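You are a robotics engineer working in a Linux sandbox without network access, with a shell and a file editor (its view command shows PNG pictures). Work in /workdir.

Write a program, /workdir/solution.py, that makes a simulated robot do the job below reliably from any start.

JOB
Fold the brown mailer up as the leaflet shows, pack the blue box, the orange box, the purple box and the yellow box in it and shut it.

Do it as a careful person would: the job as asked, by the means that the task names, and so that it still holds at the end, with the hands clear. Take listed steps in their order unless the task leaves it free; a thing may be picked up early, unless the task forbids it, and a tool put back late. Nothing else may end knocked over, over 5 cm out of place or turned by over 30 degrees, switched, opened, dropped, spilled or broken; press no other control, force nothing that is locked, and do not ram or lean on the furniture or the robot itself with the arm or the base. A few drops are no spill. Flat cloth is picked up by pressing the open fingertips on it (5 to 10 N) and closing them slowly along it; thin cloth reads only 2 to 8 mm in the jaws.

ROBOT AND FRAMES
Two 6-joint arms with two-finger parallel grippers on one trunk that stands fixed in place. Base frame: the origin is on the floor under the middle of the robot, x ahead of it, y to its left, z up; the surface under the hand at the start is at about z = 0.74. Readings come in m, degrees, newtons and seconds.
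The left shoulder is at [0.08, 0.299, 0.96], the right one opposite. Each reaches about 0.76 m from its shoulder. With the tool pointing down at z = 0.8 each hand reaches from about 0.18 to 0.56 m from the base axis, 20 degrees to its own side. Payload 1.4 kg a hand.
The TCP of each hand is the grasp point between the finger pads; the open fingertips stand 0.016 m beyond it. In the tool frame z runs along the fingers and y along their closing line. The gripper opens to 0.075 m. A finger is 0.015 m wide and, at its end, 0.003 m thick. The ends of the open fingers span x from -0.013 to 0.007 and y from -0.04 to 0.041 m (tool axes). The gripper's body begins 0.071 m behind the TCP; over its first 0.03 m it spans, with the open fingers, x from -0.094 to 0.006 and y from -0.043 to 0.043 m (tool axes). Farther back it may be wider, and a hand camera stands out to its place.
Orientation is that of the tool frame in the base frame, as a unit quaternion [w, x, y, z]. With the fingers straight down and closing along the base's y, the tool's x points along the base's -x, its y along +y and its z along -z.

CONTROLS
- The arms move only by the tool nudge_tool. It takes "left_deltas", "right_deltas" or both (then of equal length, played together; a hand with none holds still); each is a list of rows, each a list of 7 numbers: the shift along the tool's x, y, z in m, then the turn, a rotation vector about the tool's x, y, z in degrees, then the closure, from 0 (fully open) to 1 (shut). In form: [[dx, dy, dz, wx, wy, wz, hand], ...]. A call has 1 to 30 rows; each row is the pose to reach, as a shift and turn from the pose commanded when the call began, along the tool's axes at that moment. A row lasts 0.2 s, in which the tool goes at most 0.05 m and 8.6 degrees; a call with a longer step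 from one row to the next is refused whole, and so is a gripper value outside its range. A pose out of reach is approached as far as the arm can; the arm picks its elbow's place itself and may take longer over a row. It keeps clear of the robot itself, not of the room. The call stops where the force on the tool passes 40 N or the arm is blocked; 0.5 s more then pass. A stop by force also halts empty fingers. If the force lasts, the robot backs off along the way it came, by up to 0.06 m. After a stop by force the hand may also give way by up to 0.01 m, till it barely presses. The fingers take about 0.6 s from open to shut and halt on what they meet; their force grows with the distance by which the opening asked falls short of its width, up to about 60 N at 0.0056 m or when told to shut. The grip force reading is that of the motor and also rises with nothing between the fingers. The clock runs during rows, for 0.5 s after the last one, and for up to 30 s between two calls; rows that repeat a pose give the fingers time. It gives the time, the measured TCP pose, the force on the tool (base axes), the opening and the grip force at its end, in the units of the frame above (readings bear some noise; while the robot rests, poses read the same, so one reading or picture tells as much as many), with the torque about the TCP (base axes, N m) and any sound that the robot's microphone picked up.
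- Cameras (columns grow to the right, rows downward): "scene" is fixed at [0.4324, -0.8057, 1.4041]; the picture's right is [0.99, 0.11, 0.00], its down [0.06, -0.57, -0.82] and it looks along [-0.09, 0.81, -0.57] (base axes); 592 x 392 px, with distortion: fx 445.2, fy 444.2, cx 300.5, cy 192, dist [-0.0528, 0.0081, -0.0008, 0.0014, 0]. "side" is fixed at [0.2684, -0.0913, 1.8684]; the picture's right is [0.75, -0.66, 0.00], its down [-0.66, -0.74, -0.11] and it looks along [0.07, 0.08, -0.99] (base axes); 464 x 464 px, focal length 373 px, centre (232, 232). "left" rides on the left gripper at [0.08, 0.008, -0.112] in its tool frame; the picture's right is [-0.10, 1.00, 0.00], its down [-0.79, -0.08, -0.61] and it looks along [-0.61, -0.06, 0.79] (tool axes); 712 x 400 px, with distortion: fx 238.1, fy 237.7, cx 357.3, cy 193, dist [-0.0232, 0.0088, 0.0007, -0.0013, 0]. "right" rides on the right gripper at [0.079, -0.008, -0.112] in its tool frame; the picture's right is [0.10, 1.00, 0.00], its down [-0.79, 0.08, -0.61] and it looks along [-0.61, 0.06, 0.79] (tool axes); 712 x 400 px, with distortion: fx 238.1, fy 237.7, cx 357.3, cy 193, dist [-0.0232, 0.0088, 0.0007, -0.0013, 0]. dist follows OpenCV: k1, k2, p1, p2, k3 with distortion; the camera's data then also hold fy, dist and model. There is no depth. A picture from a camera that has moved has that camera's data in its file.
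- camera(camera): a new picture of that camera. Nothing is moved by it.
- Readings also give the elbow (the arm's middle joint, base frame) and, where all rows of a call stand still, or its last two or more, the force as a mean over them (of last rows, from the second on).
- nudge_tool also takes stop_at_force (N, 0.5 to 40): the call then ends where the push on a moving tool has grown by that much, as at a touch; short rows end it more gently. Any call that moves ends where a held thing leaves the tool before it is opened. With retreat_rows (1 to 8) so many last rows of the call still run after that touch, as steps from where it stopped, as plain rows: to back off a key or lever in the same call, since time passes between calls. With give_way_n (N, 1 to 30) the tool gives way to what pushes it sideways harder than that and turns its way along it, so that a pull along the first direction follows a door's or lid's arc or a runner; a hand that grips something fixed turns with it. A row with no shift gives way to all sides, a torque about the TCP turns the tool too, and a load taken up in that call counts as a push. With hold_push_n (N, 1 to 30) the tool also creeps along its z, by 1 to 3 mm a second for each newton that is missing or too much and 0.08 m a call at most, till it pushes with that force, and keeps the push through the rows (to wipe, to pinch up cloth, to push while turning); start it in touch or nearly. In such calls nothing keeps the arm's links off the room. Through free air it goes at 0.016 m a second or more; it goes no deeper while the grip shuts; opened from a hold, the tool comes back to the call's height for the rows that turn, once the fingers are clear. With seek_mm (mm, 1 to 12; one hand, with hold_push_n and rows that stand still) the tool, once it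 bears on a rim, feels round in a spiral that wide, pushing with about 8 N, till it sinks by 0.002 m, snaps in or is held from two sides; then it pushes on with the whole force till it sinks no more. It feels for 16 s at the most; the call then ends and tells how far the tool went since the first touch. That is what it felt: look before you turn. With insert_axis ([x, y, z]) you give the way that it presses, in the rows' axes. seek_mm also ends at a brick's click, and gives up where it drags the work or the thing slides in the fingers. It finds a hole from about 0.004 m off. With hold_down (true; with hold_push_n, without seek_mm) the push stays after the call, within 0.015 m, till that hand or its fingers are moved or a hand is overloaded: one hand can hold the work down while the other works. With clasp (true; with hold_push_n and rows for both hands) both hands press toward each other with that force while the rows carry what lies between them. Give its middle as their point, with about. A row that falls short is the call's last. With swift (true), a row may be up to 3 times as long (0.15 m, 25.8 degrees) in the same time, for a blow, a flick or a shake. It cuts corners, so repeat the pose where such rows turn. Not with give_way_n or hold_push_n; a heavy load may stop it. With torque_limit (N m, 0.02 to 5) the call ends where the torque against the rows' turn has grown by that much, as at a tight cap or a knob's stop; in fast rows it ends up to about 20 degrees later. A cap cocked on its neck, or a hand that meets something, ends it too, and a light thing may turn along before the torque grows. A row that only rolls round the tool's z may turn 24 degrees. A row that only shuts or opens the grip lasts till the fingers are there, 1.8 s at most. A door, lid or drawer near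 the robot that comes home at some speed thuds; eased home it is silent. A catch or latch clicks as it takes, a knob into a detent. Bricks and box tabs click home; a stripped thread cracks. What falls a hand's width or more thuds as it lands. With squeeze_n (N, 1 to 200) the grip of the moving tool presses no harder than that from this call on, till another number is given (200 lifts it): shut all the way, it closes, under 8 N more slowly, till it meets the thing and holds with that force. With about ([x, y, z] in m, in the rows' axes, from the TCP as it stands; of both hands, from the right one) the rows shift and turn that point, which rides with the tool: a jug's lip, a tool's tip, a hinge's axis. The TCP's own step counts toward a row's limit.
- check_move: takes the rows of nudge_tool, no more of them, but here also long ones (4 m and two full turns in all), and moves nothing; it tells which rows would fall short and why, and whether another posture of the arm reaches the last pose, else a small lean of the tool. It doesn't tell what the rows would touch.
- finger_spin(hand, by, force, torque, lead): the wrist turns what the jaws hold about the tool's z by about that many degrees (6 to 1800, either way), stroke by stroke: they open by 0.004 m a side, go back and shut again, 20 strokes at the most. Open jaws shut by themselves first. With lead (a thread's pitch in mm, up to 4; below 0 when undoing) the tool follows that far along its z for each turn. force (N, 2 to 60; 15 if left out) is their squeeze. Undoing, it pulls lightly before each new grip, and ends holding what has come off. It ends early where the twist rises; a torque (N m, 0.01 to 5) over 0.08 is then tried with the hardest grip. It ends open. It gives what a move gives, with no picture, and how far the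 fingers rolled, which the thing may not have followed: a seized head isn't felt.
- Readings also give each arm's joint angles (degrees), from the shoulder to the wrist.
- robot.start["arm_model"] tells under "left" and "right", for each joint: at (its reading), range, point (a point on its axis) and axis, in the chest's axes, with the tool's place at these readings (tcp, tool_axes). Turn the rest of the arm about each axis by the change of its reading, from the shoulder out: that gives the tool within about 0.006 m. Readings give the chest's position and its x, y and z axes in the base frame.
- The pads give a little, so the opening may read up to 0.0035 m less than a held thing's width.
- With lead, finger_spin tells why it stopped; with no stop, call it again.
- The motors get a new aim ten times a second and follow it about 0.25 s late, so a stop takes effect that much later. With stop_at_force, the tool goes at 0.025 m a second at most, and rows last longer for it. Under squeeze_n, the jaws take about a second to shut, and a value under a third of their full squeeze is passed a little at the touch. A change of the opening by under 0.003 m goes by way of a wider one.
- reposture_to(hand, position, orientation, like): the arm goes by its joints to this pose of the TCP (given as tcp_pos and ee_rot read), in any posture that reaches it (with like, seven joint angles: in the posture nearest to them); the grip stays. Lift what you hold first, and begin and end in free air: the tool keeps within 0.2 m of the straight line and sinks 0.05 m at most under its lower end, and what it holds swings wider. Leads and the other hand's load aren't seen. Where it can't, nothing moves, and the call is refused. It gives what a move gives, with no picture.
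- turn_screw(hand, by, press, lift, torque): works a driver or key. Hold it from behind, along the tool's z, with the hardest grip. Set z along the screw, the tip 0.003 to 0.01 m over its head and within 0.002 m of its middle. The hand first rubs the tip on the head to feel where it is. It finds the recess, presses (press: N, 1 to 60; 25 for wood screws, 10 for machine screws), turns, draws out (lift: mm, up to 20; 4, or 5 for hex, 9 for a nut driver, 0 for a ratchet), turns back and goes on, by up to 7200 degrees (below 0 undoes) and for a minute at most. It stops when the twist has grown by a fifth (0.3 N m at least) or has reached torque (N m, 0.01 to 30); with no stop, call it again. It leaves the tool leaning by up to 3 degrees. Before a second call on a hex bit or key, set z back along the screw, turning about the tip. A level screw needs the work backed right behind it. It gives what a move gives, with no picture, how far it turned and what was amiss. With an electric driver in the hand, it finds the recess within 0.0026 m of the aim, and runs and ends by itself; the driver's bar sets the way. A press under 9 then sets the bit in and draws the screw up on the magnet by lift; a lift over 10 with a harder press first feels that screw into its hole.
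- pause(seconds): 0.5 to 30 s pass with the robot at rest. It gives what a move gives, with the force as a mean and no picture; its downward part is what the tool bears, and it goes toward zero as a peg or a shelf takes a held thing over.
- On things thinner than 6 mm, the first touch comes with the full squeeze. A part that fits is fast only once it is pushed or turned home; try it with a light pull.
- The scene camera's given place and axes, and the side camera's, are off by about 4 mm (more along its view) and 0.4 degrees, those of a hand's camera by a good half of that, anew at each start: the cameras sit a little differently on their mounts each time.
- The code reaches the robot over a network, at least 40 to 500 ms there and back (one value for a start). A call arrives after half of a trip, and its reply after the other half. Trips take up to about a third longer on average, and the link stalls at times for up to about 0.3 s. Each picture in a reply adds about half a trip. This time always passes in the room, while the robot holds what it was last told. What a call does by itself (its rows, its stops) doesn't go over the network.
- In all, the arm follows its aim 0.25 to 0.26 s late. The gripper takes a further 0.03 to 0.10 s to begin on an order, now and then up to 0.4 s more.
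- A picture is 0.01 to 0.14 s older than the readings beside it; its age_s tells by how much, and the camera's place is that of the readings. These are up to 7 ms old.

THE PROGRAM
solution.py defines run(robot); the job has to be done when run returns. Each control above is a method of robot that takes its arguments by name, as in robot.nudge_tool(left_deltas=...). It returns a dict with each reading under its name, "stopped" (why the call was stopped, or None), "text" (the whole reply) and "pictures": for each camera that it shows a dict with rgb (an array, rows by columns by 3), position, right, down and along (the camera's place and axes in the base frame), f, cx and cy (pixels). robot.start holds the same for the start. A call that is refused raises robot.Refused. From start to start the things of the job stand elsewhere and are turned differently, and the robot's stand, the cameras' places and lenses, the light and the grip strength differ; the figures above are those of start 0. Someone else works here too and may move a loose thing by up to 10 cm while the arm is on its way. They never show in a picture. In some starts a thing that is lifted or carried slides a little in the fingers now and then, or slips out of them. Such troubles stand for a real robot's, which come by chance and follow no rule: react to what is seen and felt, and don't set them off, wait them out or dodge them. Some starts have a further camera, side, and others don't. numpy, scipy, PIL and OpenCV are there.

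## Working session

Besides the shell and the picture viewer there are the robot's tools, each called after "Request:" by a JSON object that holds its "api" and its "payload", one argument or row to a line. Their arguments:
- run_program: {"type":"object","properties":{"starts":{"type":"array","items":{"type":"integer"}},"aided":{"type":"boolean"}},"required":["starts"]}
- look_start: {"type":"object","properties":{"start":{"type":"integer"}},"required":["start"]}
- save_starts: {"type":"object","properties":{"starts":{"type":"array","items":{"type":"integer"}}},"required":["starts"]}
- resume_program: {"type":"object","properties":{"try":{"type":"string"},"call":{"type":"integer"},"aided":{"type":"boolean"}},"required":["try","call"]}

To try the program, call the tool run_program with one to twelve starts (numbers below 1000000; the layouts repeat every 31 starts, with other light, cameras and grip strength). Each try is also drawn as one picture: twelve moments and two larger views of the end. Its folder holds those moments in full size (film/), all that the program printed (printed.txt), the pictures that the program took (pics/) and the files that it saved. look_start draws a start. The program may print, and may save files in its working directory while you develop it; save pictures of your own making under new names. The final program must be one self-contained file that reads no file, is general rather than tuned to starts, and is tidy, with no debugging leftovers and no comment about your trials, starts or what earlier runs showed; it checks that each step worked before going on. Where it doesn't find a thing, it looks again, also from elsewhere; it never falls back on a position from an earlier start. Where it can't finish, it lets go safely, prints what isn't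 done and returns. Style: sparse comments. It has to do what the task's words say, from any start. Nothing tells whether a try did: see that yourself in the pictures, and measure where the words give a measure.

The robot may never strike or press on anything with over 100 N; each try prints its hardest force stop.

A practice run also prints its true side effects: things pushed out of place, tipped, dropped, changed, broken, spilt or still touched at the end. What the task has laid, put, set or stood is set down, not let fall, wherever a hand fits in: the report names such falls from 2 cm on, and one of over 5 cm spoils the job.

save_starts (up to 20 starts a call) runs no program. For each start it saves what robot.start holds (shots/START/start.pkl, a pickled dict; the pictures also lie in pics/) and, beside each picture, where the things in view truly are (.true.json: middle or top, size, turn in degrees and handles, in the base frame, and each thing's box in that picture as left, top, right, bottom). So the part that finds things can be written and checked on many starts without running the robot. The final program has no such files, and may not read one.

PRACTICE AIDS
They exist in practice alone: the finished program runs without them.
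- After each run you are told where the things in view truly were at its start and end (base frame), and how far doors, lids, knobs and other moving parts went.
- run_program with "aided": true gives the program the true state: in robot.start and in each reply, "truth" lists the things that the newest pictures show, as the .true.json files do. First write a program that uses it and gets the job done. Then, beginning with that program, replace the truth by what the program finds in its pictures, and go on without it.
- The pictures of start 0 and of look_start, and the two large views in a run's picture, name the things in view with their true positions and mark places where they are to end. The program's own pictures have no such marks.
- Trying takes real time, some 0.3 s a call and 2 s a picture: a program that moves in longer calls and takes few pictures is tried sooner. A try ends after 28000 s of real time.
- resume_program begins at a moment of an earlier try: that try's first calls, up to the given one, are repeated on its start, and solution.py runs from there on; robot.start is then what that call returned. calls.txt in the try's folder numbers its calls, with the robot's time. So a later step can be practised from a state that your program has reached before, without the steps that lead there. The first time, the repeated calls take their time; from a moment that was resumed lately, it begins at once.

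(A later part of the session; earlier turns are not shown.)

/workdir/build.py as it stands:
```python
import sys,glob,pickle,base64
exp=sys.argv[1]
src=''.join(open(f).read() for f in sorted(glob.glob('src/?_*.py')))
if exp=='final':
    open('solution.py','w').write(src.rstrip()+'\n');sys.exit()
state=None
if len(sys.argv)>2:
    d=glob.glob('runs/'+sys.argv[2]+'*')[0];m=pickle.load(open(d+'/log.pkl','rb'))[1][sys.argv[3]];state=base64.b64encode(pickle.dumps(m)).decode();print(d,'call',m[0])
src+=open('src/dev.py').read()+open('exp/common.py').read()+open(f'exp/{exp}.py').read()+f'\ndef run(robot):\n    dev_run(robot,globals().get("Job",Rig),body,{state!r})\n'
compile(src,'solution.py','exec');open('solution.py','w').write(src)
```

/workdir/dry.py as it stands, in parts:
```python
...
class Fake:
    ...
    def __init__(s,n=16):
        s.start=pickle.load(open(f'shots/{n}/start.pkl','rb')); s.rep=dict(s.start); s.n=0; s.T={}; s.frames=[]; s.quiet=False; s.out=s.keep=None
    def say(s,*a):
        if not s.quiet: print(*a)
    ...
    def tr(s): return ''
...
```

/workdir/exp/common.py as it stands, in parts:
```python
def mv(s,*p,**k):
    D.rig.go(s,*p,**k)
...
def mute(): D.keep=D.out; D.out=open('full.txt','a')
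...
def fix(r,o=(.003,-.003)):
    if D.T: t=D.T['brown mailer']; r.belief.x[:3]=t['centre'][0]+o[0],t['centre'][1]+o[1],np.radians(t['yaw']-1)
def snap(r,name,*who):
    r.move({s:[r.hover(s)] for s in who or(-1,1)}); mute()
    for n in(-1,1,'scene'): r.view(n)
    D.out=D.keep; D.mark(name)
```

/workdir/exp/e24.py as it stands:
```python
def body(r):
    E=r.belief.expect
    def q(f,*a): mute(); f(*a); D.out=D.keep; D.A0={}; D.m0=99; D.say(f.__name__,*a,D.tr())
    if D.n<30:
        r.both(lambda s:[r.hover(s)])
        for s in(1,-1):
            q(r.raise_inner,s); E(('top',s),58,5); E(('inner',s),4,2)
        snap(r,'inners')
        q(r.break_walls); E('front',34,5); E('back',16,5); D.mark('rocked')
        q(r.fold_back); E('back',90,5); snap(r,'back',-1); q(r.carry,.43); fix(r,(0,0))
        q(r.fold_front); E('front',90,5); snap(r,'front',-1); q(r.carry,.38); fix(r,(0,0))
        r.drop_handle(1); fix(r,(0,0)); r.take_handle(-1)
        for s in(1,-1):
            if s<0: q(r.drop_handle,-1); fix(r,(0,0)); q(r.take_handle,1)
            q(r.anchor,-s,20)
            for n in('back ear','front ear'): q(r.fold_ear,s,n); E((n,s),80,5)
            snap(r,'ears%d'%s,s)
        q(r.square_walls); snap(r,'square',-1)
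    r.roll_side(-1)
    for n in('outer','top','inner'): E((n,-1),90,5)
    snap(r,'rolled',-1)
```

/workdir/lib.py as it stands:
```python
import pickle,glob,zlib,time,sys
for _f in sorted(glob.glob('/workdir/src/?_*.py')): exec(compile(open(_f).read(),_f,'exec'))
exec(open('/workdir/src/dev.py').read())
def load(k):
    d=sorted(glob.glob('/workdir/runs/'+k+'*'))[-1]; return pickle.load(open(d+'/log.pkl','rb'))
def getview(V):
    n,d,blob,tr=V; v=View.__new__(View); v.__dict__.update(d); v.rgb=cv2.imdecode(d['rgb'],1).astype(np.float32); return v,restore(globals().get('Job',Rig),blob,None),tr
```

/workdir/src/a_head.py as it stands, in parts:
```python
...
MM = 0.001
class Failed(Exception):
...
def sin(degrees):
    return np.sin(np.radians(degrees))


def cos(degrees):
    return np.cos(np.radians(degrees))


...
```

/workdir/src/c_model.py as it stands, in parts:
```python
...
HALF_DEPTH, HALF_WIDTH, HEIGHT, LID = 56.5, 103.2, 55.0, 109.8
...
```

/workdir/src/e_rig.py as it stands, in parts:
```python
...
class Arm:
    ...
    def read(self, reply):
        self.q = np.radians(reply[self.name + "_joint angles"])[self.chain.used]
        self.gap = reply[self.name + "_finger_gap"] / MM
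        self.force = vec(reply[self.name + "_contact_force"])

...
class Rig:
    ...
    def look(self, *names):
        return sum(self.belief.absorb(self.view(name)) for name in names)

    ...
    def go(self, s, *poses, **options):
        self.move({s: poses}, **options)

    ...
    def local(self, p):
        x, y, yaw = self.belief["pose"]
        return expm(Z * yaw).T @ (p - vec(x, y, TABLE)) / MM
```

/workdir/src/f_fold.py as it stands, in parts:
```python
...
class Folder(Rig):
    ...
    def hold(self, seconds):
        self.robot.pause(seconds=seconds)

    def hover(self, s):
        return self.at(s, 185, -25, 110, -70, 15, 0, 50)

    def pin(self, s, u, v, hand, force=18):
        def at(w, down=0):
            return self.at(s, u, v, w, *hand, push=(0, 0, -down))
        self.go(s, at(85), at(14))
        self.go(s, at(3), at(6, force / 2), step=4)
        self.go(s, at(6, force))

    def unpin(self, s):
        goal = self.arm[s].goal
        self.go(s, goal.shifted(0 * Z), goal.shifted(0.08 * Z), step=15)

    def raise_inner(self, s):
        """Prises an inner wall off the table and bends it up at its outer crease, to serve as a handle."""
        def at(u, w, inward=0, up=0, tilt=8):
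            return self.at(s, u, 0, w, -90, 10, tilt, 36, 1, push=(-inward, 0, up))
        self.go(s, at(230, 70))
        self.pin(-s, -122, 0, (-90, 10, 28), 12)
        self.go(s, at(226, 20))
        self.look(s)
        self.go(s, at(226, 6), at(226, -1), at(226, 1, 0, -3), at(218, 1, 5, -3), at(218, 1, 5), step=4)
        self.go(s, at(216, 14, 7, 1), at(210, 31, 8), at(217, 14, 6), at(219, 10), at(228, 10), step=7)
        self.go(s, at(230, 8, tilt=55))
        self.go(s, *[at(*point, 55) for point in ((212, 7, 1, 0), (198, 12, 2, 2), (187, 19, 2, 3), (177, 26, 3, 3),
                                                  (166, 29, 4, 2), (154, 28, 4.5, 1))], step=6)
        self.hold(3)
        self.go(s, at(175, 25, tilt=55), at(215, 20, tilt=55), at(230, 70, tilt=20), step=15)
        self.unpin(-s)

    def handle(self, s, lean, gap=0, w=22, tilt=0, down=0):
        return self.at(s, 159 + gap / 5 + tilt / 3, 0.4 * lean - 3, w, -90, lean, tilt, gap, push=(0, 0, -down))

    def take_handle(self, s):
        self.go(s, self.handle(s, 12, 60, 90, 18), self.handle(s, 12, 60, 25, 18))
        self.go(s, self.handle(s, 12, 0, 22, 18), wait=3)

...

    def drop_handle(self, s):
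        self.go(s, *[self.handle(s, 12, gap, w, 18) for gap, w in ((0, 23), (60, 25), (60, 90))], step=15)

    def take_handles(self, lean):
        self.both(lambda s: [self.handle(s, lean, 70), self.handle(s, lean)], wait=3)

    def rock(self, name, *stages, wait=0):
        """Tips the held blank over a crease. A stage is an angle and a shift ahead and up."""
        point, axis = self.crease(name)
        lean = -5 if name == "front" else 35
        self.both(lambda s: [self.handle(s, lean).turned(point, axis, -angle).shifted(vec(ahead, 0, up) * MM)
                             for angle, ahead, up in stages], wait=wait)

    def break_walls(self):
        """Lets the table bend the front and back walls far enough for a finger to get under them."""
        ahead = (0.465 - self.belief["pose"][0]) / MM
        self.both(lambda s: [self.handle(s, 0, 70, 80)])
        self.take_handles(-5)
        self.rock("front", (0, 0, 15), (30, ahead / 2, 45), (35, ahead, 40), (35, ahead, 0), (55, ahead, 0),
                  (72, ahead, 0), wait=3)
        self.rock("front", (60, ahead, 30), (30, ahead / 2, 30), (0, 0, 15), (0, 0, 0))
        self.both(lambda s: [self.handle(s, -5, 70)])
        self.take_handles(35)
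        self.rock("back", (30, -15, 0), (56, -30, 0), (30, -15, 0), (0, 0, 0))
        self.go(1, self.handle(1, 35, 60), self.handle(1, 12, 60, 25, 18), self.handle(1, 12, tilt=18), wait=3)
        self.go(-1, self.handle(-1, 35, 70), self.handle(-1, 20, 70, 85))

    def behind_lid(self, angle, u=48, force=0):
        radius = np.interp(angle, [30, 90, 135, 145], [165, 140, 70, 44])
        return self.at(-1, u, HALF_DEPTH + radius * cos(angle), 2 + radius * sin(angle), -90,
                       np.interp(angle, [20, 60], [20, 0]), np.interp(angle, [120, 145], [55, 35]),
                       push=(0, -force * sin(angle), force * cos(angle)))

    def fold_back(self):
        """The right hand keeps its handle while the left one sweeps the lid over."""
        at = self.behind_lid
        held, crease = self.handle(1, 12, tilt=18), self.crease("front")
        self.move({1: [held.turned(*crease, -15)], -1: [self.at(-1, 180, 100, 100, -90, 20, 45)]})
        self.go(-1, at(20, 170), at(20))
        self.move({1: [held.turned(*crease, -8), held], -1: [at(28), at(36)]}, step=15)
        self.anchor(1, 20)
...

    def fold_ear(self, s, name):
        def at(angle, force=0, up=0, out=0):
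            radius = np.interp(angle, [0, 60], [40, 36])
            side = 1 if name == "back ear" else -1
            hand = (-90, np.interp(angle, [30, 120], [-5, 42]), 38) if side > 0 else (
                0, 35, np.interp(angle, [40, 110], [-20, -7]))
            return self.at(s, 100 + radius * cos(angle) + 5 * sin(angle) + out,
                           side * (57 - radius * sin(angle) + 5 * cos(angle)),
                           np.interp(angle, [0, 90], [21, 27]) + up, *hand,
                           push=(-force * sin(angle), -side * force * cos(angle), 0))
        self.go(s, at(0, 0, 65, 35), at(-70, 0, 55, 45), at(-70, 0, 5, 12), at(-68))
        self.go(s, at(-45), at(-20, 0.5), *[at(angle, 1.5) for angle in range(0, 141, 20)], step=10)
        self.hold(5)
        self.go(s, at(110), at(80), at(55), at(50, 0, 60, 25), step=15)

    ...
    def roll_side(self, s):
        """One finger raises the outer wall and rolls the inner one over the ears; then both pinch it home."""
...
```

```bash
cd /workdir && ./lg 0
```

```text
1 10 8 5 0 [224.1  -2.   -0.8] 4.1 [207.6  20.3] (0.0, -0.0) 0.1
1 10 8 8 0 [218.9  -3.4  -1. ] 1.9 [214.4  21.3] (11.7, 11.3) 11.8
1 0 8 5 0 [218.5  -0.7  -3. ] 3.5 [215.   18.3] (11.3, 10.4) 11.3
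1 0 8 8 0 [218.2  -1.4  -2.9] 4.2 [213.5  20.5] (12.3, 12.1) 12.7
1 22 8 5 0 [218.7  -3.    0.6] 2.5 [215.7  20.7] (10.6, 10.0) 10.6
1 22 8 8 0 [218.4  -2.9   0.5] 4.2 [214.4  22.1] (11.1, 10.7) 11.1
1 10 0 5 0 [218.    0.1   0.8] 3.4 [191.6  20.6] (0.2, -0.1) 0.2
1 10 0 8 0 [217.7  -0.6   1.1] 4.6 [175.   22.5] (1.3, 1.2) 1.3
1 10 22 5 0 [217.9  -1.2  -1. ] 3.0 [214.1  19.6] (12.1, 11.1) 12.1
1 10 22 8 0 [217.6  -1.7  -1.2] 3.0 [177.4  29.9] (1.1, 1.0) 1.1
1 0 2 6 0 [217.4   2.1  -1.4] 2.8 [190.3  19.8] (0.1, -0.1) 0.1
1 22 22 6 0 [218.3  -3.    1. ] 3.2 [188.8  28.3] (0.9, 0.9) 0.9
1 0 22 6 0 [217.5   1.3  -2.3] 2.2 [213.4  18.5] (12.2, 11.4) 12.3
1 10 8 6 29 [220.7  26.9  -1.4] 3.8 [217.7  19.4] (10.5, 10.0) 10.6
1 -8 8 6 0 [217.3   4.3  -2.6] 3.9 [213.9  19.1] (11.4, 10.7) 11.5
1 35 5 6 0 [218.4  -3.3   2.5] 4.4 [214.8  21.2] (9.9, 9.2) 9.9
-1 10 8 5 0 [218.9  -1.2   1. ] 3.9 [215.4  20.5] (10.6, 9.9) 10.9
-1 10 8 8 0 [218.7  -0.6   1. ] 4.1 [215.2  21.8] (11.1, 10.8) 11.4
-1 0 8 5 0 [218.2   2.1  -0.2] 3.3 [215.1  19.7] (10.8, 10.1) 11.0
-1 0 8 8 0 [218.3  -0.4  -0.3] 5.0 [213.5  22.8] (12.1, 12.0) 12.2
-1 22 8 5 0 [218.6  -3.4   2.1] 5.5 [215.4  21.1] (10.2, 9.5) 10.2
-1 22 8 8 0 [217.7  -2.2   2.8] 2.1 [214.9  21.9] (10.6, 10.3) 10.7
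-1 10 0 5 0 [217.2   1.9   3.4] 4.8 [187.  25.] (0.1, -0.1) 0.1
-1 10 0 8 0 [217.7  -0.4   3.5] 4.8 [170.8  27.1] (0.1, -0.1) 0.1
-1 10 22 5 0 [217.9  -2.7   1.8] 6.4 [193.8  28.3] (0.7, 0.8) 0.7
-1 10 22 8 0 [223.8  -1.1   2.1] 9.2 [183.1  32.5] (0.1, -0.1) 0.1
-1 0 2 6 0 [217.1   2.6   1.1] 3.9 [181.5  22.7] (1.3, 1.3) 1.3
-1 22 22 6 0 [225.4  -3.    2.7] 11.7 [215.1  21.2] (10.8, 10.2) 12.0
-1 0 22 6 0 [216.5   3.    0.9] 3.7 [188.1  26.9] (0.1, -0.1) 0.1
-1 10 8 6 29 [220.7  26.9   0.6] 2.1 [217.5  20.6] (10.1, 9.6) 10.2
-1 -8 8 6 0 [216.6   3.4   0.7] 3.2 [212.8  21.2] (11.0, 10.3) 11.1
-1 35 5 6 0 [218.3  -3.4   3.9] 6.0 [214.9  21.3] (9.8, 9.2) 9.9
```

```bash
cd /workdir && python3 - <<'E'
p='src/f_fold.py'; s=open(p).read()
a=s.index("    def raise_inner("); b=s.index("    def handle(")
s=s[:a]+'''    def prise(self, s):
        """Lifts an inner wall by friction on its edge, so that it stays ajar; gives the table's height as felt."""
        def at(u, w, inward=0, up=0, tilt=8):
            return self.at(s, u, 0, w, -90, 24, tilt, 40, 1, push=(-inward, 0, up))
        for _ in range(6):
            self.go(s, at(227, 12))
            self.go(s, at(226, 7), at(226, 1), at(226, 1.5, 0, -3), at(218, 1.5, 5, -3), step=4)
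            edge, _, floor = self.fingertip(s)
            self.go(s, at(edge, 4, 7), at(edge - 2, 20, 8, 1, 4), at(edge - 8, 32, 8.5, 0, 1), step=7, wait=3)
            if abs(self.fingertip(s)[0] - edge + 9) < 8:
                self.go(s, at(edge - 1, 15, 6), at(edge, 11), at(228, 11), step=6)
                return floor - 3
        raise Failed("an inner wall would not come off the table")

    def raise_inner(self, s):
        """Bends an inner wall up at its outer crease, to serve as a handle."""
        def at(u, w, inward=0, up=0, tilt=55):
            return self.at(s, u, 0, w, -90, 10, tilt, 32, 1, push=(-inward, 0, up))
        self.go(s, at(230, 70, tilt=10))
        self.pin(-s, -122, 0, (-90, 10, 28), 12)
        self.go(s, at(228, 25, tilt=8))
        self.look(s)
        floor = self.prise(s)
        self.go(s, at(232, floor + 8))
        self.go(s, *[at(*point) for point in ((226, floor + 5), (212, floor + 5, 1), (198, 12, 2, 2), (187, 19, 2, 3),
                                              (177, 26, 3, 3), (166, 29, 4, 2), (155, 28, 4.5, 1))], step=6)
        self.hold(3)
        self.go(s, at(175, 25), at(215, 20), at(230, 70, tilt=20), step=15)
        self.unpin(-s)

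'''+s[b:]
open(p,'w').write(s)
p='src/e_rig.py'; s=open(p).read()
s=s.rstrip()+'''

    def fingertip(self, s, finger=1):
        pose = self.arm[s].pose()
        return self.local(pose.p - s * finger * pose.R[:, 1] * pose.gap / 2 * MM) * [s, 1, 1]


'''
open(p,'w').write(s)
p='exp/e24.py'; s=open(p).read()
s=s.replace("E(('top',s),58,5);","assert D.A['lr'[s>0]+'t']>40; E(('top',s),58,5);").replace("snap(r,'back',-1);","snap(r,'back',-1); assert D.A['B']>75;").replace("snap(r,'front',-1);","snap(r,'front',-1); assert D.A['F']>75;")
open(p,'w').write(s)
E
sed -i "s/assert D.A\['lr'/r.view('scene'); assert D.A['lr'/" exp/e24.py
sed -i "s/s.T={}; s.frames/s.T={}; s.A=__import__('collections').defaultdict(lambda:90); s.frames/" dry.py
python3 dry.py e24 .387 -.039 -90 | grep -E "^[0-9].*(raise|prise)|Error"; python3 build.py e24 013 placed
```

```text
9 prise:31 arms 32
12 raise_inner:47 arms 34
22 prise:31 arms 13
23 prise:33 arms 20
runs/013_start16 call 28
```

Request:
{"api": "resume_program", "payload": {
  "try": "013_start16",
  "call": 28,
  "aided": true
}}

```text
start 16: the program ran to its end; ended at 63 s after 10 calls; force stops 0; side effects: sm box right side is still touched; sm box right inner is still touched; picture: runs/049_start16/film.png
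truly, at the start (base frame, m): brown mailer middle [0.4, -0.049, 0.741], turned -89.0 degrees; blue box middle [0.457, 0.328, 0.757], turned 102.0 degrees; brown mailer inside top [0.404, -0.049, 0.743], turned -89.0 degrees; orange box middle [0.673, 0.11, 0.754], turned -122.0 degrees; purple box middle [0.667, -0.241, 0.754], turned -167.0 degrees; yellow box middle [0.552, -0.227, 0.751], turned 33.0 degrees; brown mailer right front ear middle [0.32, -0.175, 0.741], turned to -0.0 degrees (shut 90.0, open 0.0); brown mailer right outer wall middle [0.402, -0.18, 0.741], turned to 0.0 degrees (shut 90.0, open 0.0); brown mailer right wall top middle [0.403, -0.211, 0.741], turned to 0.0 degrees (shut 90.0, open 0.0); brown mailer front wall middle [0.316, -0.05, 0.741], turned to -0.0 degrees (shut 90.0, open 0.0); brown mailer right inner wall middle [0.403, -0.241, 0.741], turned to 0.0 degrees (shut 90.0, open 0.0); brown mailer right back ear middle [0.485, -0.172, 0.741], turned to 0.0 degrees (shut 90.0, open 0.0); brown mailer back wall middle [0.484, -0.047, 0.741], turned to -0.0 degrees (shut 90.0, open 0.0); brown mailer left front ear middle [0.315, 0.074, 0.741], turned to -0.0 degrees (shut 90.0, open 0.0); brown mailer left outer wall middle [0.398, 0.082, 0.741], turned to -0.0 degrees (shut 90.0, open 0.0); brown mailer right lid wing middle [0.57, -0.158, 0.741], turned to 0.0 degrees (shut 90.0, open 0.0)
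truly, at the end (base frame, m): brown mailer middle [0.383, -0.036, 0.741], turned -89.0 degrees; blue box middle [0.457, 0.328, 0.757], turned 102.0 degrees; brown mailer inside top [0.387, -0.036, 0.743], turned -89.0 degrees; orange box middle [0.673, 0.11, 0.754], turned -122.0 degrees; purple box middle [0.667, -0.241, 0.754], turned -167.0 degrees; yellow box middle [0.552, -0.227, 0.751], turned 33.0 degrees; brown mailer right outer wall middle [0.385, -0.167, 0.741], turned to -0.0 degrees (shut 90.0, open 0.0); brown mailer right inner wall middle [0.386, -0.225, 0.754], turned to 11.5 degrees (shut 90.0, open 0.0); brown mailer right wall top middle [0.386, -0.197, 0.742], turned to 11.7 degrees (shut 90.0, open 0.0); brown mailer right front ear middle [0.303, -0.162, 0.742], turned to 0.3 degrees (shut 90.0, open 0.0); brown mailer right back ear middle [0.468, -0.159, 0.742], turned to 0.3 degrees (shut 90.0, open 0.0); brown mailer front wall middle [0.3, -0.037, 0.742], turned to 0.6 degrees (shut 90.0, open 0.0); brown mailer back wall middle [0.468, -0.034, 0.742], turned to 0.0 degrees (shut 90.0, open 0.0); brown mailer right lid wing middle [0.553, -0.145, 0.742], turned to 0.3 degrees (shut 90.0, open 0.0); brown mailer lid middle [0.55, -0.033, 0.742], turned to -0.0 degrees (shut 90.0, open 0.0); brown mailer left outer wall middle [0.381, 0.095, 0.742], turned to 0.8 degrees (shut 90.0, open 0.0)
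truly, parts that move: brown mailer right front ear turns from 90 (shut) to 0 (open) degrees: -0 at the start, -0 to 0.3 on the way, 0.3 at the end; brown mailer right outer wall turns from 90 (shut) to 0 (open) degrees: 0 at the start, 0 to 0 on the way, -0 at the end; brown mailer right wall top turns from 90 (shut) to 0 (open) degrees: 0 at the start, 0 to 11.7 on the way, 11.7 at the end; brown mailer front wall turns from 90 (shut) to 0 (open) degrees: -0 at the start, -0 to 0.6 on the way, 0.6 at the end; brown mailer right inner wall turns from 90 (shut) to 0 (open) degrees: 0 at the start, -0.1 to 11.5 on the way, 11.5 at the end; brown mailer right back ear turns from 90 (shut) to 0 (open) degrees: 0 at the start, 0 to 0.3 on the way, 0.3 at the end; brown mailer back wall turns from 90 (shut) to 0 (open) degrees: -0 at the start, -0 to -0 on the way, 0 at the end; brown mailer left front ear turns from 90 (shut) to 0 (open) degrees: -0 at the start, -0 to 0.1 on the way, 0.1 at the end
```

```bash
cd /workdir && ./lg 0
```

```text
29 L(-186 -25 109.6)e(-1 0 0)F(2 2 0)g50 R(185 -27 108.7)e(0 -2 -1)F(-1 4 0)g50 M(-3 -4 2 y0) 
EXC Failed('a pose was out of reach') [('body', 913), ('q', 909), ('raise_inner', 667), ('prise', 653), ('go', 586), ('move', 582)]
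== mark end 38 real 19
```

```bash
cd /workdir && tail -2 runs/049*/full.txt | cut -c1-400;  python3 dry.py e24 .387 -.039 -90 9 22 >/dev/null
```

```text
37 R(219 -4 1.1)e(1 -4 0)F(5 -2 4)g41 
38 R(214 -4 22.7)e(3 -4 -9)F(8 -1 0)g41 ri12 rt12 right hand out of reach, approached as far as the arm can: row 8 (row 8: the arm would meet the other arm; short by 0.005 m and 1.0 degrees)
```

View /workdir/v/a.png

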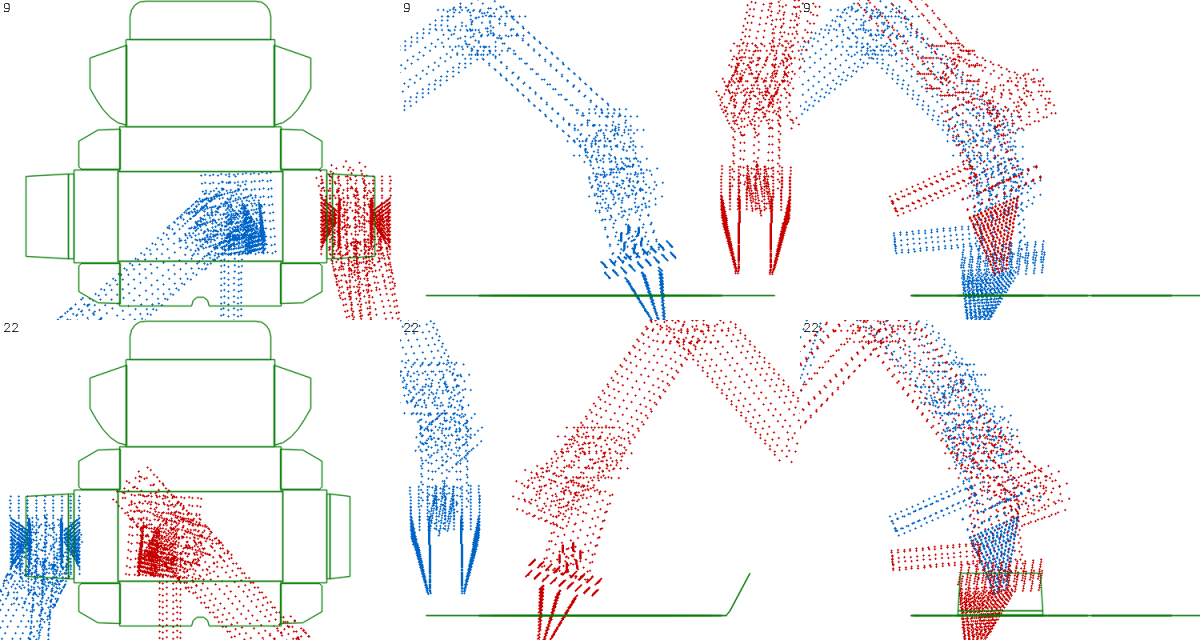

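```bash
cd /workdir && python3 - <<'E'
p='src/f_fold.py'; s=open(p).read()
s=s.replace("""        self.pin(-s, -122, 0, (-90, 10, 28), 12)
        self.go(s, at(228, 25, tilt=8))""","""        self.pin(-s, -40, 0, (-90, 12, 10), 18)
        self.go(s, at(228, 25, tilt=8))""").replace("""        self.go(s, at(232, floor + 8))
""","""        self.go(s, at(232, floor + 8))
        self.unpin(-s)
        self.pin(-s, -121, 0, (-90, 10, 29), 12)
""").replace("at(edge, 4, 7), at(edge - 2, 20, 8, 1, 4), at(edge - 8, 32, 8.5, 0, 1)","at(edge, 4, 6), at(edge - 2, 20, 6.5, 0.5, 2), at(edge - 8, 33, 8.5, -2, -2)")
open(p,'w').write(s)
E
python3 dry.py e24 .387 -.039 -90 | grep -E "^[0-9].*(raise|prise|pin)|Error"; python3 build.py e24 013 placed
```

```text
15 pin:17 LEAD0.78
26 prise:31 arms 34
32 pin:17 LEAD0.91
runs/013_start16 call 28
```

Request:
{"api": "resume_program", "payload": {
  "try": "013_start16",
  "call": 28,
  "aided": true
}}

```text
start 16: the program ran to its end; ended at 223 s after 68 calls; force stops 0; side effects: sm box right inner is still touched; picture: runs/050_start16/film.png
truly, at the start (base frame, m): brown mailer middle [0.4, -0.049, 0.741], turned -89.0 degrees; blue box middle [0.457, 0.328, 0.757], turned 102.0 degrees; brown mailer inside top [0.404, -0.049, 0.743], turned -89.0 degrees; orange box middle [0.673, 0.11, 0.754], turned -122.0 degrees; purple box middle [0.667, -0.241, 0.754], turned -167.0 degrees; yellow box middle [0.552, -0.227, 0.751], turned 33.0 degrees; brown mailer right front ear middle [0.32, -0.175, 0.741], turned to -0.0 degrees (shut 90.0, open 0.0); brown mailer right outer wall middle [0.402, -0.18, 0.741], turned to 0.0 degrees (shut 90.0, open 0.0); brown mailer right wall top middle [0.403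, -0.211, 0.741], turned to 0.0 degrees (shut 90.0, open 0.0); brown mailer front wall middle [0.316, -0.05, 0.741], turned to -0.0 degrees (shut 90.0, open 0.0); brown mailer right inner wall middle [0.403, -0.241, 0.741], turned to 0.0 degrees (shut 90.0, open 0.0); brown mailer right back ear middle [0.485, -0.172, 0.741], turned to 0.0 degrees (shut 90.0, open 0.0); brown mailer back wall middle [0.484, -0.047, 0.741], turned to -0.0 degrees (shut 90.0, open 0.0); brown mailer left front ear middle [0.315, 0.074, 0.741], turned to -0.0 degrees (shut 90.0, open 0.0); brown mailer left outer wall middle [0.398, 0.082, 0.741], turned to -0.0 degrees (shut 90.0, open 0.0); brown mailer right lid wing middle [0.57, -0.158, 0.741], turned to 0.0 degrees (shut 90.0, open 0.0)
truly, at the end (base frame, m): brown mailer middle [0.378, -0.042, 0.743], turned -87.0 degrees; blue box middle [0.457, 0.328, 0.757], turned 103.0 degrees; brown mailer inside top [0.382, -0.041, 0.744], turned -87.0 degrees; orange box middle [0.673, 0.11, 0.754], turned -122.0 degrees; purple box middle [0.667, -0.241, 0.754], turned -167.0 degrees; yellow box middle [0.552, -0.227, 0.751], turned 33.0 degrees; brown mailer right inner wall middle [0.388, -0.214, 0.767], turned to 73.1 degrees (shut 90.0, open 0.0); brown mailer right wall top middle [0.388, -0.203, 0.741], turned to 2.1 degrees (shut 90.0, open 0.0); brown mailer right outer wall middle [0.386, -0.172, 0.742], turned to -2.8 degrees (shut 90.0, open 0.0); brown mailer right front ear middle [0.308, -0.171, 0.759], turned to 1.3 degrees (shut 90.0, open 0.0); brown mailer left inner wall middle [0.367, 0.134, 0.771], turned to 8.2 degrees (shut 90.0, open 0.0); brown mailer right back ear middle [0.458, -0.162, 0.764], turned to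 -0.9 degrees (shut 90.0, open 0.0); brown mailer left wall top middle [0.368, 0.118, 0.744], turned to 52.5 degrees (shut 90.0, open 0.0); brown mailer left outer wall middle [0.37, 0.089, 0.742], turned to 0.6 degrees (shut 90.0, open 0.0); brown mailer left front ear middle [0.292, 0.078, 0.756], turned to 0.1 degrees (shut 90.0, open 0.0); brown mailer left back ear middle [0.443, 0.087, 0.762], turned to -1.3 degrees (shut 90.0, open 0.0)
truly, parts that move: brown mailer right front ear turns from 90 (shut) to 0 (open) degrees: -0 at the start, -0 to 1.6 on the way, 1.3 at the end; brown mailer right outer wall turns from 90 (shut) to 0 (open) degrees: 0 at the start, -6.2 to 7.7 on the way, -2.8 at the end; brown mailer right wall top turns from 90 (shut) to 0 (open) degrees: 0 at the start, 0 to 100.2 on the way, 2.1 at the end; brown mailer front wall turns from 90 (shut) to 0 (open) degrees: -0 at the start, -0 to 0.6 on the way, 0.5 at the end; brown mailer right inner wall turns from 90 (shut) to 0 (open) degrees: 0 at the start, 0 to 74.1 on the way, 73.1 at the end; brown mailer right back ear turns from 90 (shut) to 0 (open) degrees: 0 at the start, -3.2 to 3.4 on the way, -0.9 at the end; brown mailer back wall turns from 90 (shut) to 0 (open) degrees: -0 at the start, -0 to 111.3 on the way, 73.4 at the end; brown mailer left front ear turns from 90 (shut) to 0 (open) degrees: -0 at the start, -0 to 0.1 on the way, 0.1 at the end
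```

```bash
cd /workdir && ./lg 0
```

```text
29 L(-186 -25 109.6)e(-1 0 0)F(2 4 0)g50 R(185 -26 108.4)e(0 -1 -2)F(-1 2 0)g50 M(-3 -4 2 y0) 
raise_inner 1 M(-2 -4 1 y1) ri5 rt47
   pic#1 scene 
raise_inner -1 M(-3 -4 2 y1) li3 lt46
   pic#3 scene 
70 L(-185 -25 109.9)e(0 0 0)F(-1 -1 -1)g50 R(185 -26 110.9)e(0 -1 1)F(-2 3 0)g50 ri5 rt47
== mark inners 73 real 124
break_walls M(-2 12 2 y1) B14 F34 li9 lt54 ri10 rt62
== mark rocked 82 real 171
fold_back M(3 -9 3 y4) tilt1 B52 BL53 F33 li8 lw-19 ri73 ro-3 rt2
93 L(-187 -25 110.3)e(-2 0 0)F(2 3 0)g50 lt52
== mark back 96 real 261
EXC AssertionError() [('body', 918)]
== mark end 96 real 261
```

```bash
cd /workdir && grep -E "^(3[6-9]|4[0-9]|5[6-9]|6[0-9]) .*[lr]t[0-9]" runs/050*/full.txt | cut -c1-100; grep -E "^(8[0-9]|9[0-9]) " runs/050*/full.txt | cut -c1-200
```

```text
38 R(210 -2 32.5)e(-1 -2 -1)F(9 0 1)g40 ri18 rt15
39 R(227 -2 8.9)e(-1 -2 -2)F(-2 1 -1)g40 ri6 rt3
45 R(148 0 33.1)e(-7 0 5)F(4 2 -3)g32 ri15 rt99
47 R(230 -1 67.1)e(0 -1 -3)F(1 -2 -1)g32 ri5 rt47
58 L(-211 -4 31.7)e(1 -4 -1)F(-10 -2 1)g40 li18 lt16
59 L(-228 -2 9.9)e(0 -2 -1)F(2 1 -1)g40 li5 lt3
65 L(-150 -1 34.8)e(5 -1 7)F(-3 0 1)g32 li14 lt96
67 L(-231 -1 69.5)e(-1 -1 -1)F(0 0 -2)g32 li3 lt46
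80 L(-162 8 22.4)e(-3 -3 0)F(1 1 0)g2 R(162 8 21.5)e(3 -3 -1)F(1 2 2)g2 M(-2 12 1 y1) B14 lt77
81 R(169 4 20.9)e(4 2 -1)F(1 -4 3)g2 ri10 rt62
82 L(-174 5 82.3)e(-1 0 -3)F(0 1 -1)g70 li9 lt54
83 L(-181 100 99.6)e(-1 0 0)F(1 -5 1)g0 R(166 -7 33.9)e(1 -2 -2)F(0 3 -2)g2 M(-5 7 15 y0) tilt13 
84 L(-76 237 69.3)e(-28 25 11)F(-6 1 2)g0 M(9 17 26 y-4) tilt13 rfe2 ri9 ro4 rt67
85 L(-63 204 97.2)e(-15 16 0)F(-2 5 0)g0 R(177 -6 23.2)e(12 -7 1)F(3 -7 5)g2 M(14 3 49 y0) tilt20 B24 L3 lw7 rbe3 ri10 ro8 rt76
86 R(178 -6 21.4)e(13 -8 -1)F(3 -3 22)g2 M(18 2 60 y1) tilt23 B20 lw2 rbe1 ri23 ro4 rt70
87 L(-69 46 86.7)e(-21 36 4)F(-12 5 6)g0 M(6 -12 30 y5) tilt11 B95 lbe2 lw-2 rbe-3 ri71 ro3 rt11
88 L(-60 30 15.5)e(-12 10 -12)F(-1 6 4)g0 M(10 -22 2 y8) B111 BL111 lbe-1 lw-25 rbe-1 ri74 ro0 rt0
89 L(-65 33 2.5)e(-17 18 -13)F(-3 7 17)g0 B94 BL94 lw-10
91 L(-49 107 139.0)e(-1 0 -2)F(0 -6 -1)g0 M(3 -9 2 y4) B73 BL76 lw-18 ro-2 rt2
92 L(-174 131 136.4)e(1 -2 2)F(0 1 0)g0 B52 BL53
```

```bash
cd /workdir && python3 - <<'E'
p='src/f_fold.py'; s=open(p).read()
a=s.index("    def take_handle("); b=s.index("    def take_handles(")
s=s[:a]+s[b:]
s=s.replace("""        self.go(1, self.handle(1, 35, 60), self.handle(1, 12, 60, 25, 18), self.handle(1, 12, tilt=18), wait=3)
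        self.go(-1, self.handle(-1, 35, 70), self.handle(-1, 20, 70, 85))
""","")
a=s.index("    def behind_lid("); b=s.index("    def fold_ear(")
s=s[:a]+'''    def drop_handle(self, s):
        self.go(s, self.handle(s, 35, 70), self.handle(s, 25, 70, 85))

    def pin_base(self, s, u=35):
        self.pin(s, u, -3, (-90, 27, 8, 30), 16)

    def behind_lid(self, angle, u=64, force=0):
        radius = np.interp(angle, [50, 90, 135, 145], [176, 150, 70, 46])
        return self.at(-1, u, HALF_DEPTH + radius * cos(angle), 2 + radius * sin(angle), -90,
                       np.interp(angle, [15, 70], [25, 0]), np.interp(angle, [50, 125, 150], [60, 55, 28]),
                       push=(0, -force * sin(angle), force * cos(angle)))

    def fold_back(self):
        """The right hand holds the blank down while the left one sweeps the lid over."""
        at = self.behind_lid
        self.go(-1, self.at(-1, 180, 100, 100, -90, 20, 45), at(12, 150), at(4, 130), at(4))
        self.go(-1, *[at(angle, force=1.5) for angle in range(12, 83, 10)], at(60), at(40), step=20)
        self.unpin(1)
        self.pin(1, 139, -20, (-90, 18, 30), 16)
        self.go(-1, *[at(angle, force=1.5) for angle in range(60, 121, 10)], step=15)
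        self.go(-1, at(135, force=3), at(145, force=8), step=10)
        self.go(-1, at(152, force=15), at(160, force=21), step=3)
        self.hold(10)
        self.go(-1, *[at(angle) for angle in range(145, 59, -10)], at(60, 185), step=15)

    def fold_front(self):
        def at(angle, force=0, clear=0):
            v, w = (-55 * cos(angle), 55 * sin(angle) - 14) if angle < 90 else (-42 * cos(angle), 42 * sin(angle))
            return self.at(-1, 35, v - HALF_DEPTH - 2 - clear, max(10, 2 + w), 0, 34,
                           np.interp(angle, [30, 120], [-20, -5]), push=(0, force * sin(angle), force * cos(angle)))
        self.unpin(1)
        self.pin(1, 139, 14, (-90, 12, 30), 18)
        self.go(-1, self.at(-1, 90, -130, 70, 0, 35, -20), at(28, 0, 22))
        self.go(-1, at(28, 1), *[at(angle, 6) for angle in (50, 70, 90, 110, 130, 140)], step=9)
        self.go(-1, at(150, 12), at(155, 18), at(162, 24), step=3)
        self.hold(10)
        self.go(-1, at(140), *[at(angle, 0, 8) for angle in (120, 100, 80, 60)],
                self.at(-1, 60, -110, 85, 0, 35, -20), step=15)

'''+s[b:]
open(p,'w').write(s)
E
cat > exp/e24.py <<'E'
def body(r):
    E=r.belief.expect
    def q(f,*a): mute(); f(*a); D.out=D.keep; D.A0={}; D.m0=99; D.say(f.__name__,*a,D.tr())
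    if D.n<75:
        q(r.break_walls); E('front',34,5); E('back',16,5); q(r.drop_handle,1); q(r.pin_base,1); q(r.drop_handle,-1); snap(r,'rocked',-1); fix(r,(0,0))
        r.fold_back(); E('back',90,5); snap(r,'back',-1); assert D.A['B']>75; fix(r,(0,0))
        r.fold_front(); E('front',90,5); snap(r,'front',-1); assert D.A['F']>75; fix(r,(0,0))
        for s in(1,-1):
            q(r.unpin,s); mv(s,r.hover(s)); fix(r,(0,0)); q(r.pin_base,-s)
            for n in('back ear','front ear'): q(r.fold_ear,s,n); E((n,s),80,5)
            snap(r,'ears%d'%s,s)
        q(r.square_walls); snap(r,'square',-1); fix(r,(0,0))
    r.roll_side(-1)
    for n in('outer','top','inner'): E((n,-1),90,5)
    snap(r,'rolled',-1)
E
for x in .39 .41; do python3 dry.py e24 $x -.039 -90 | grep -E "^[0-9]|Error"; done
```

```text
7 rock:65 left LIMIT
11 pin:17 chest 34
14 fold_back:95 Lh:lw 4
15 fold_back:96 Lh:lw 6
22 fold_back:101 LEAD0.79
30 fold_front:112 chest 11
31 fold_front:113 chest 17
39 pin:17 LEAD0.91
41 fold_ear:130 Rh:rw 4
42 fold_ear:132 Rh:rw 7
49 pin:15 Ra:T 12
50 pin:16 Ra:T 10
51 pin:17 chest 34 Ra:T 10
53 fold_ear:130 Lh:lw 5
54 fold_ear:132 Lh:lw 7
62 square_walls:142 arms 24
80 calls
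7 rock:65 left MISS 3 q[21. 69. 41. 86. 83. 20.] right LIMIT
14 fold_back:95 Lh:lw 4
15 fold_back:96 Lh:lw 6
22 fold_back:101 LEAD0.78
30 fold_front:112 chest 30
39 pin:17 LEAD0.88
41 fold_ear:130 Rh:rw 7
42 fold_ear:132 Rh:rw 7
49 pin:15 Ra:T 12
50 pin:16 Ra:T 9
51 pin:17 Ra:T 9
53 fold_ear:130 Lh:lw 5
54 fold_ear:132 Lh:lw 7
62 square_walls:142 arms 25
80 calls
```

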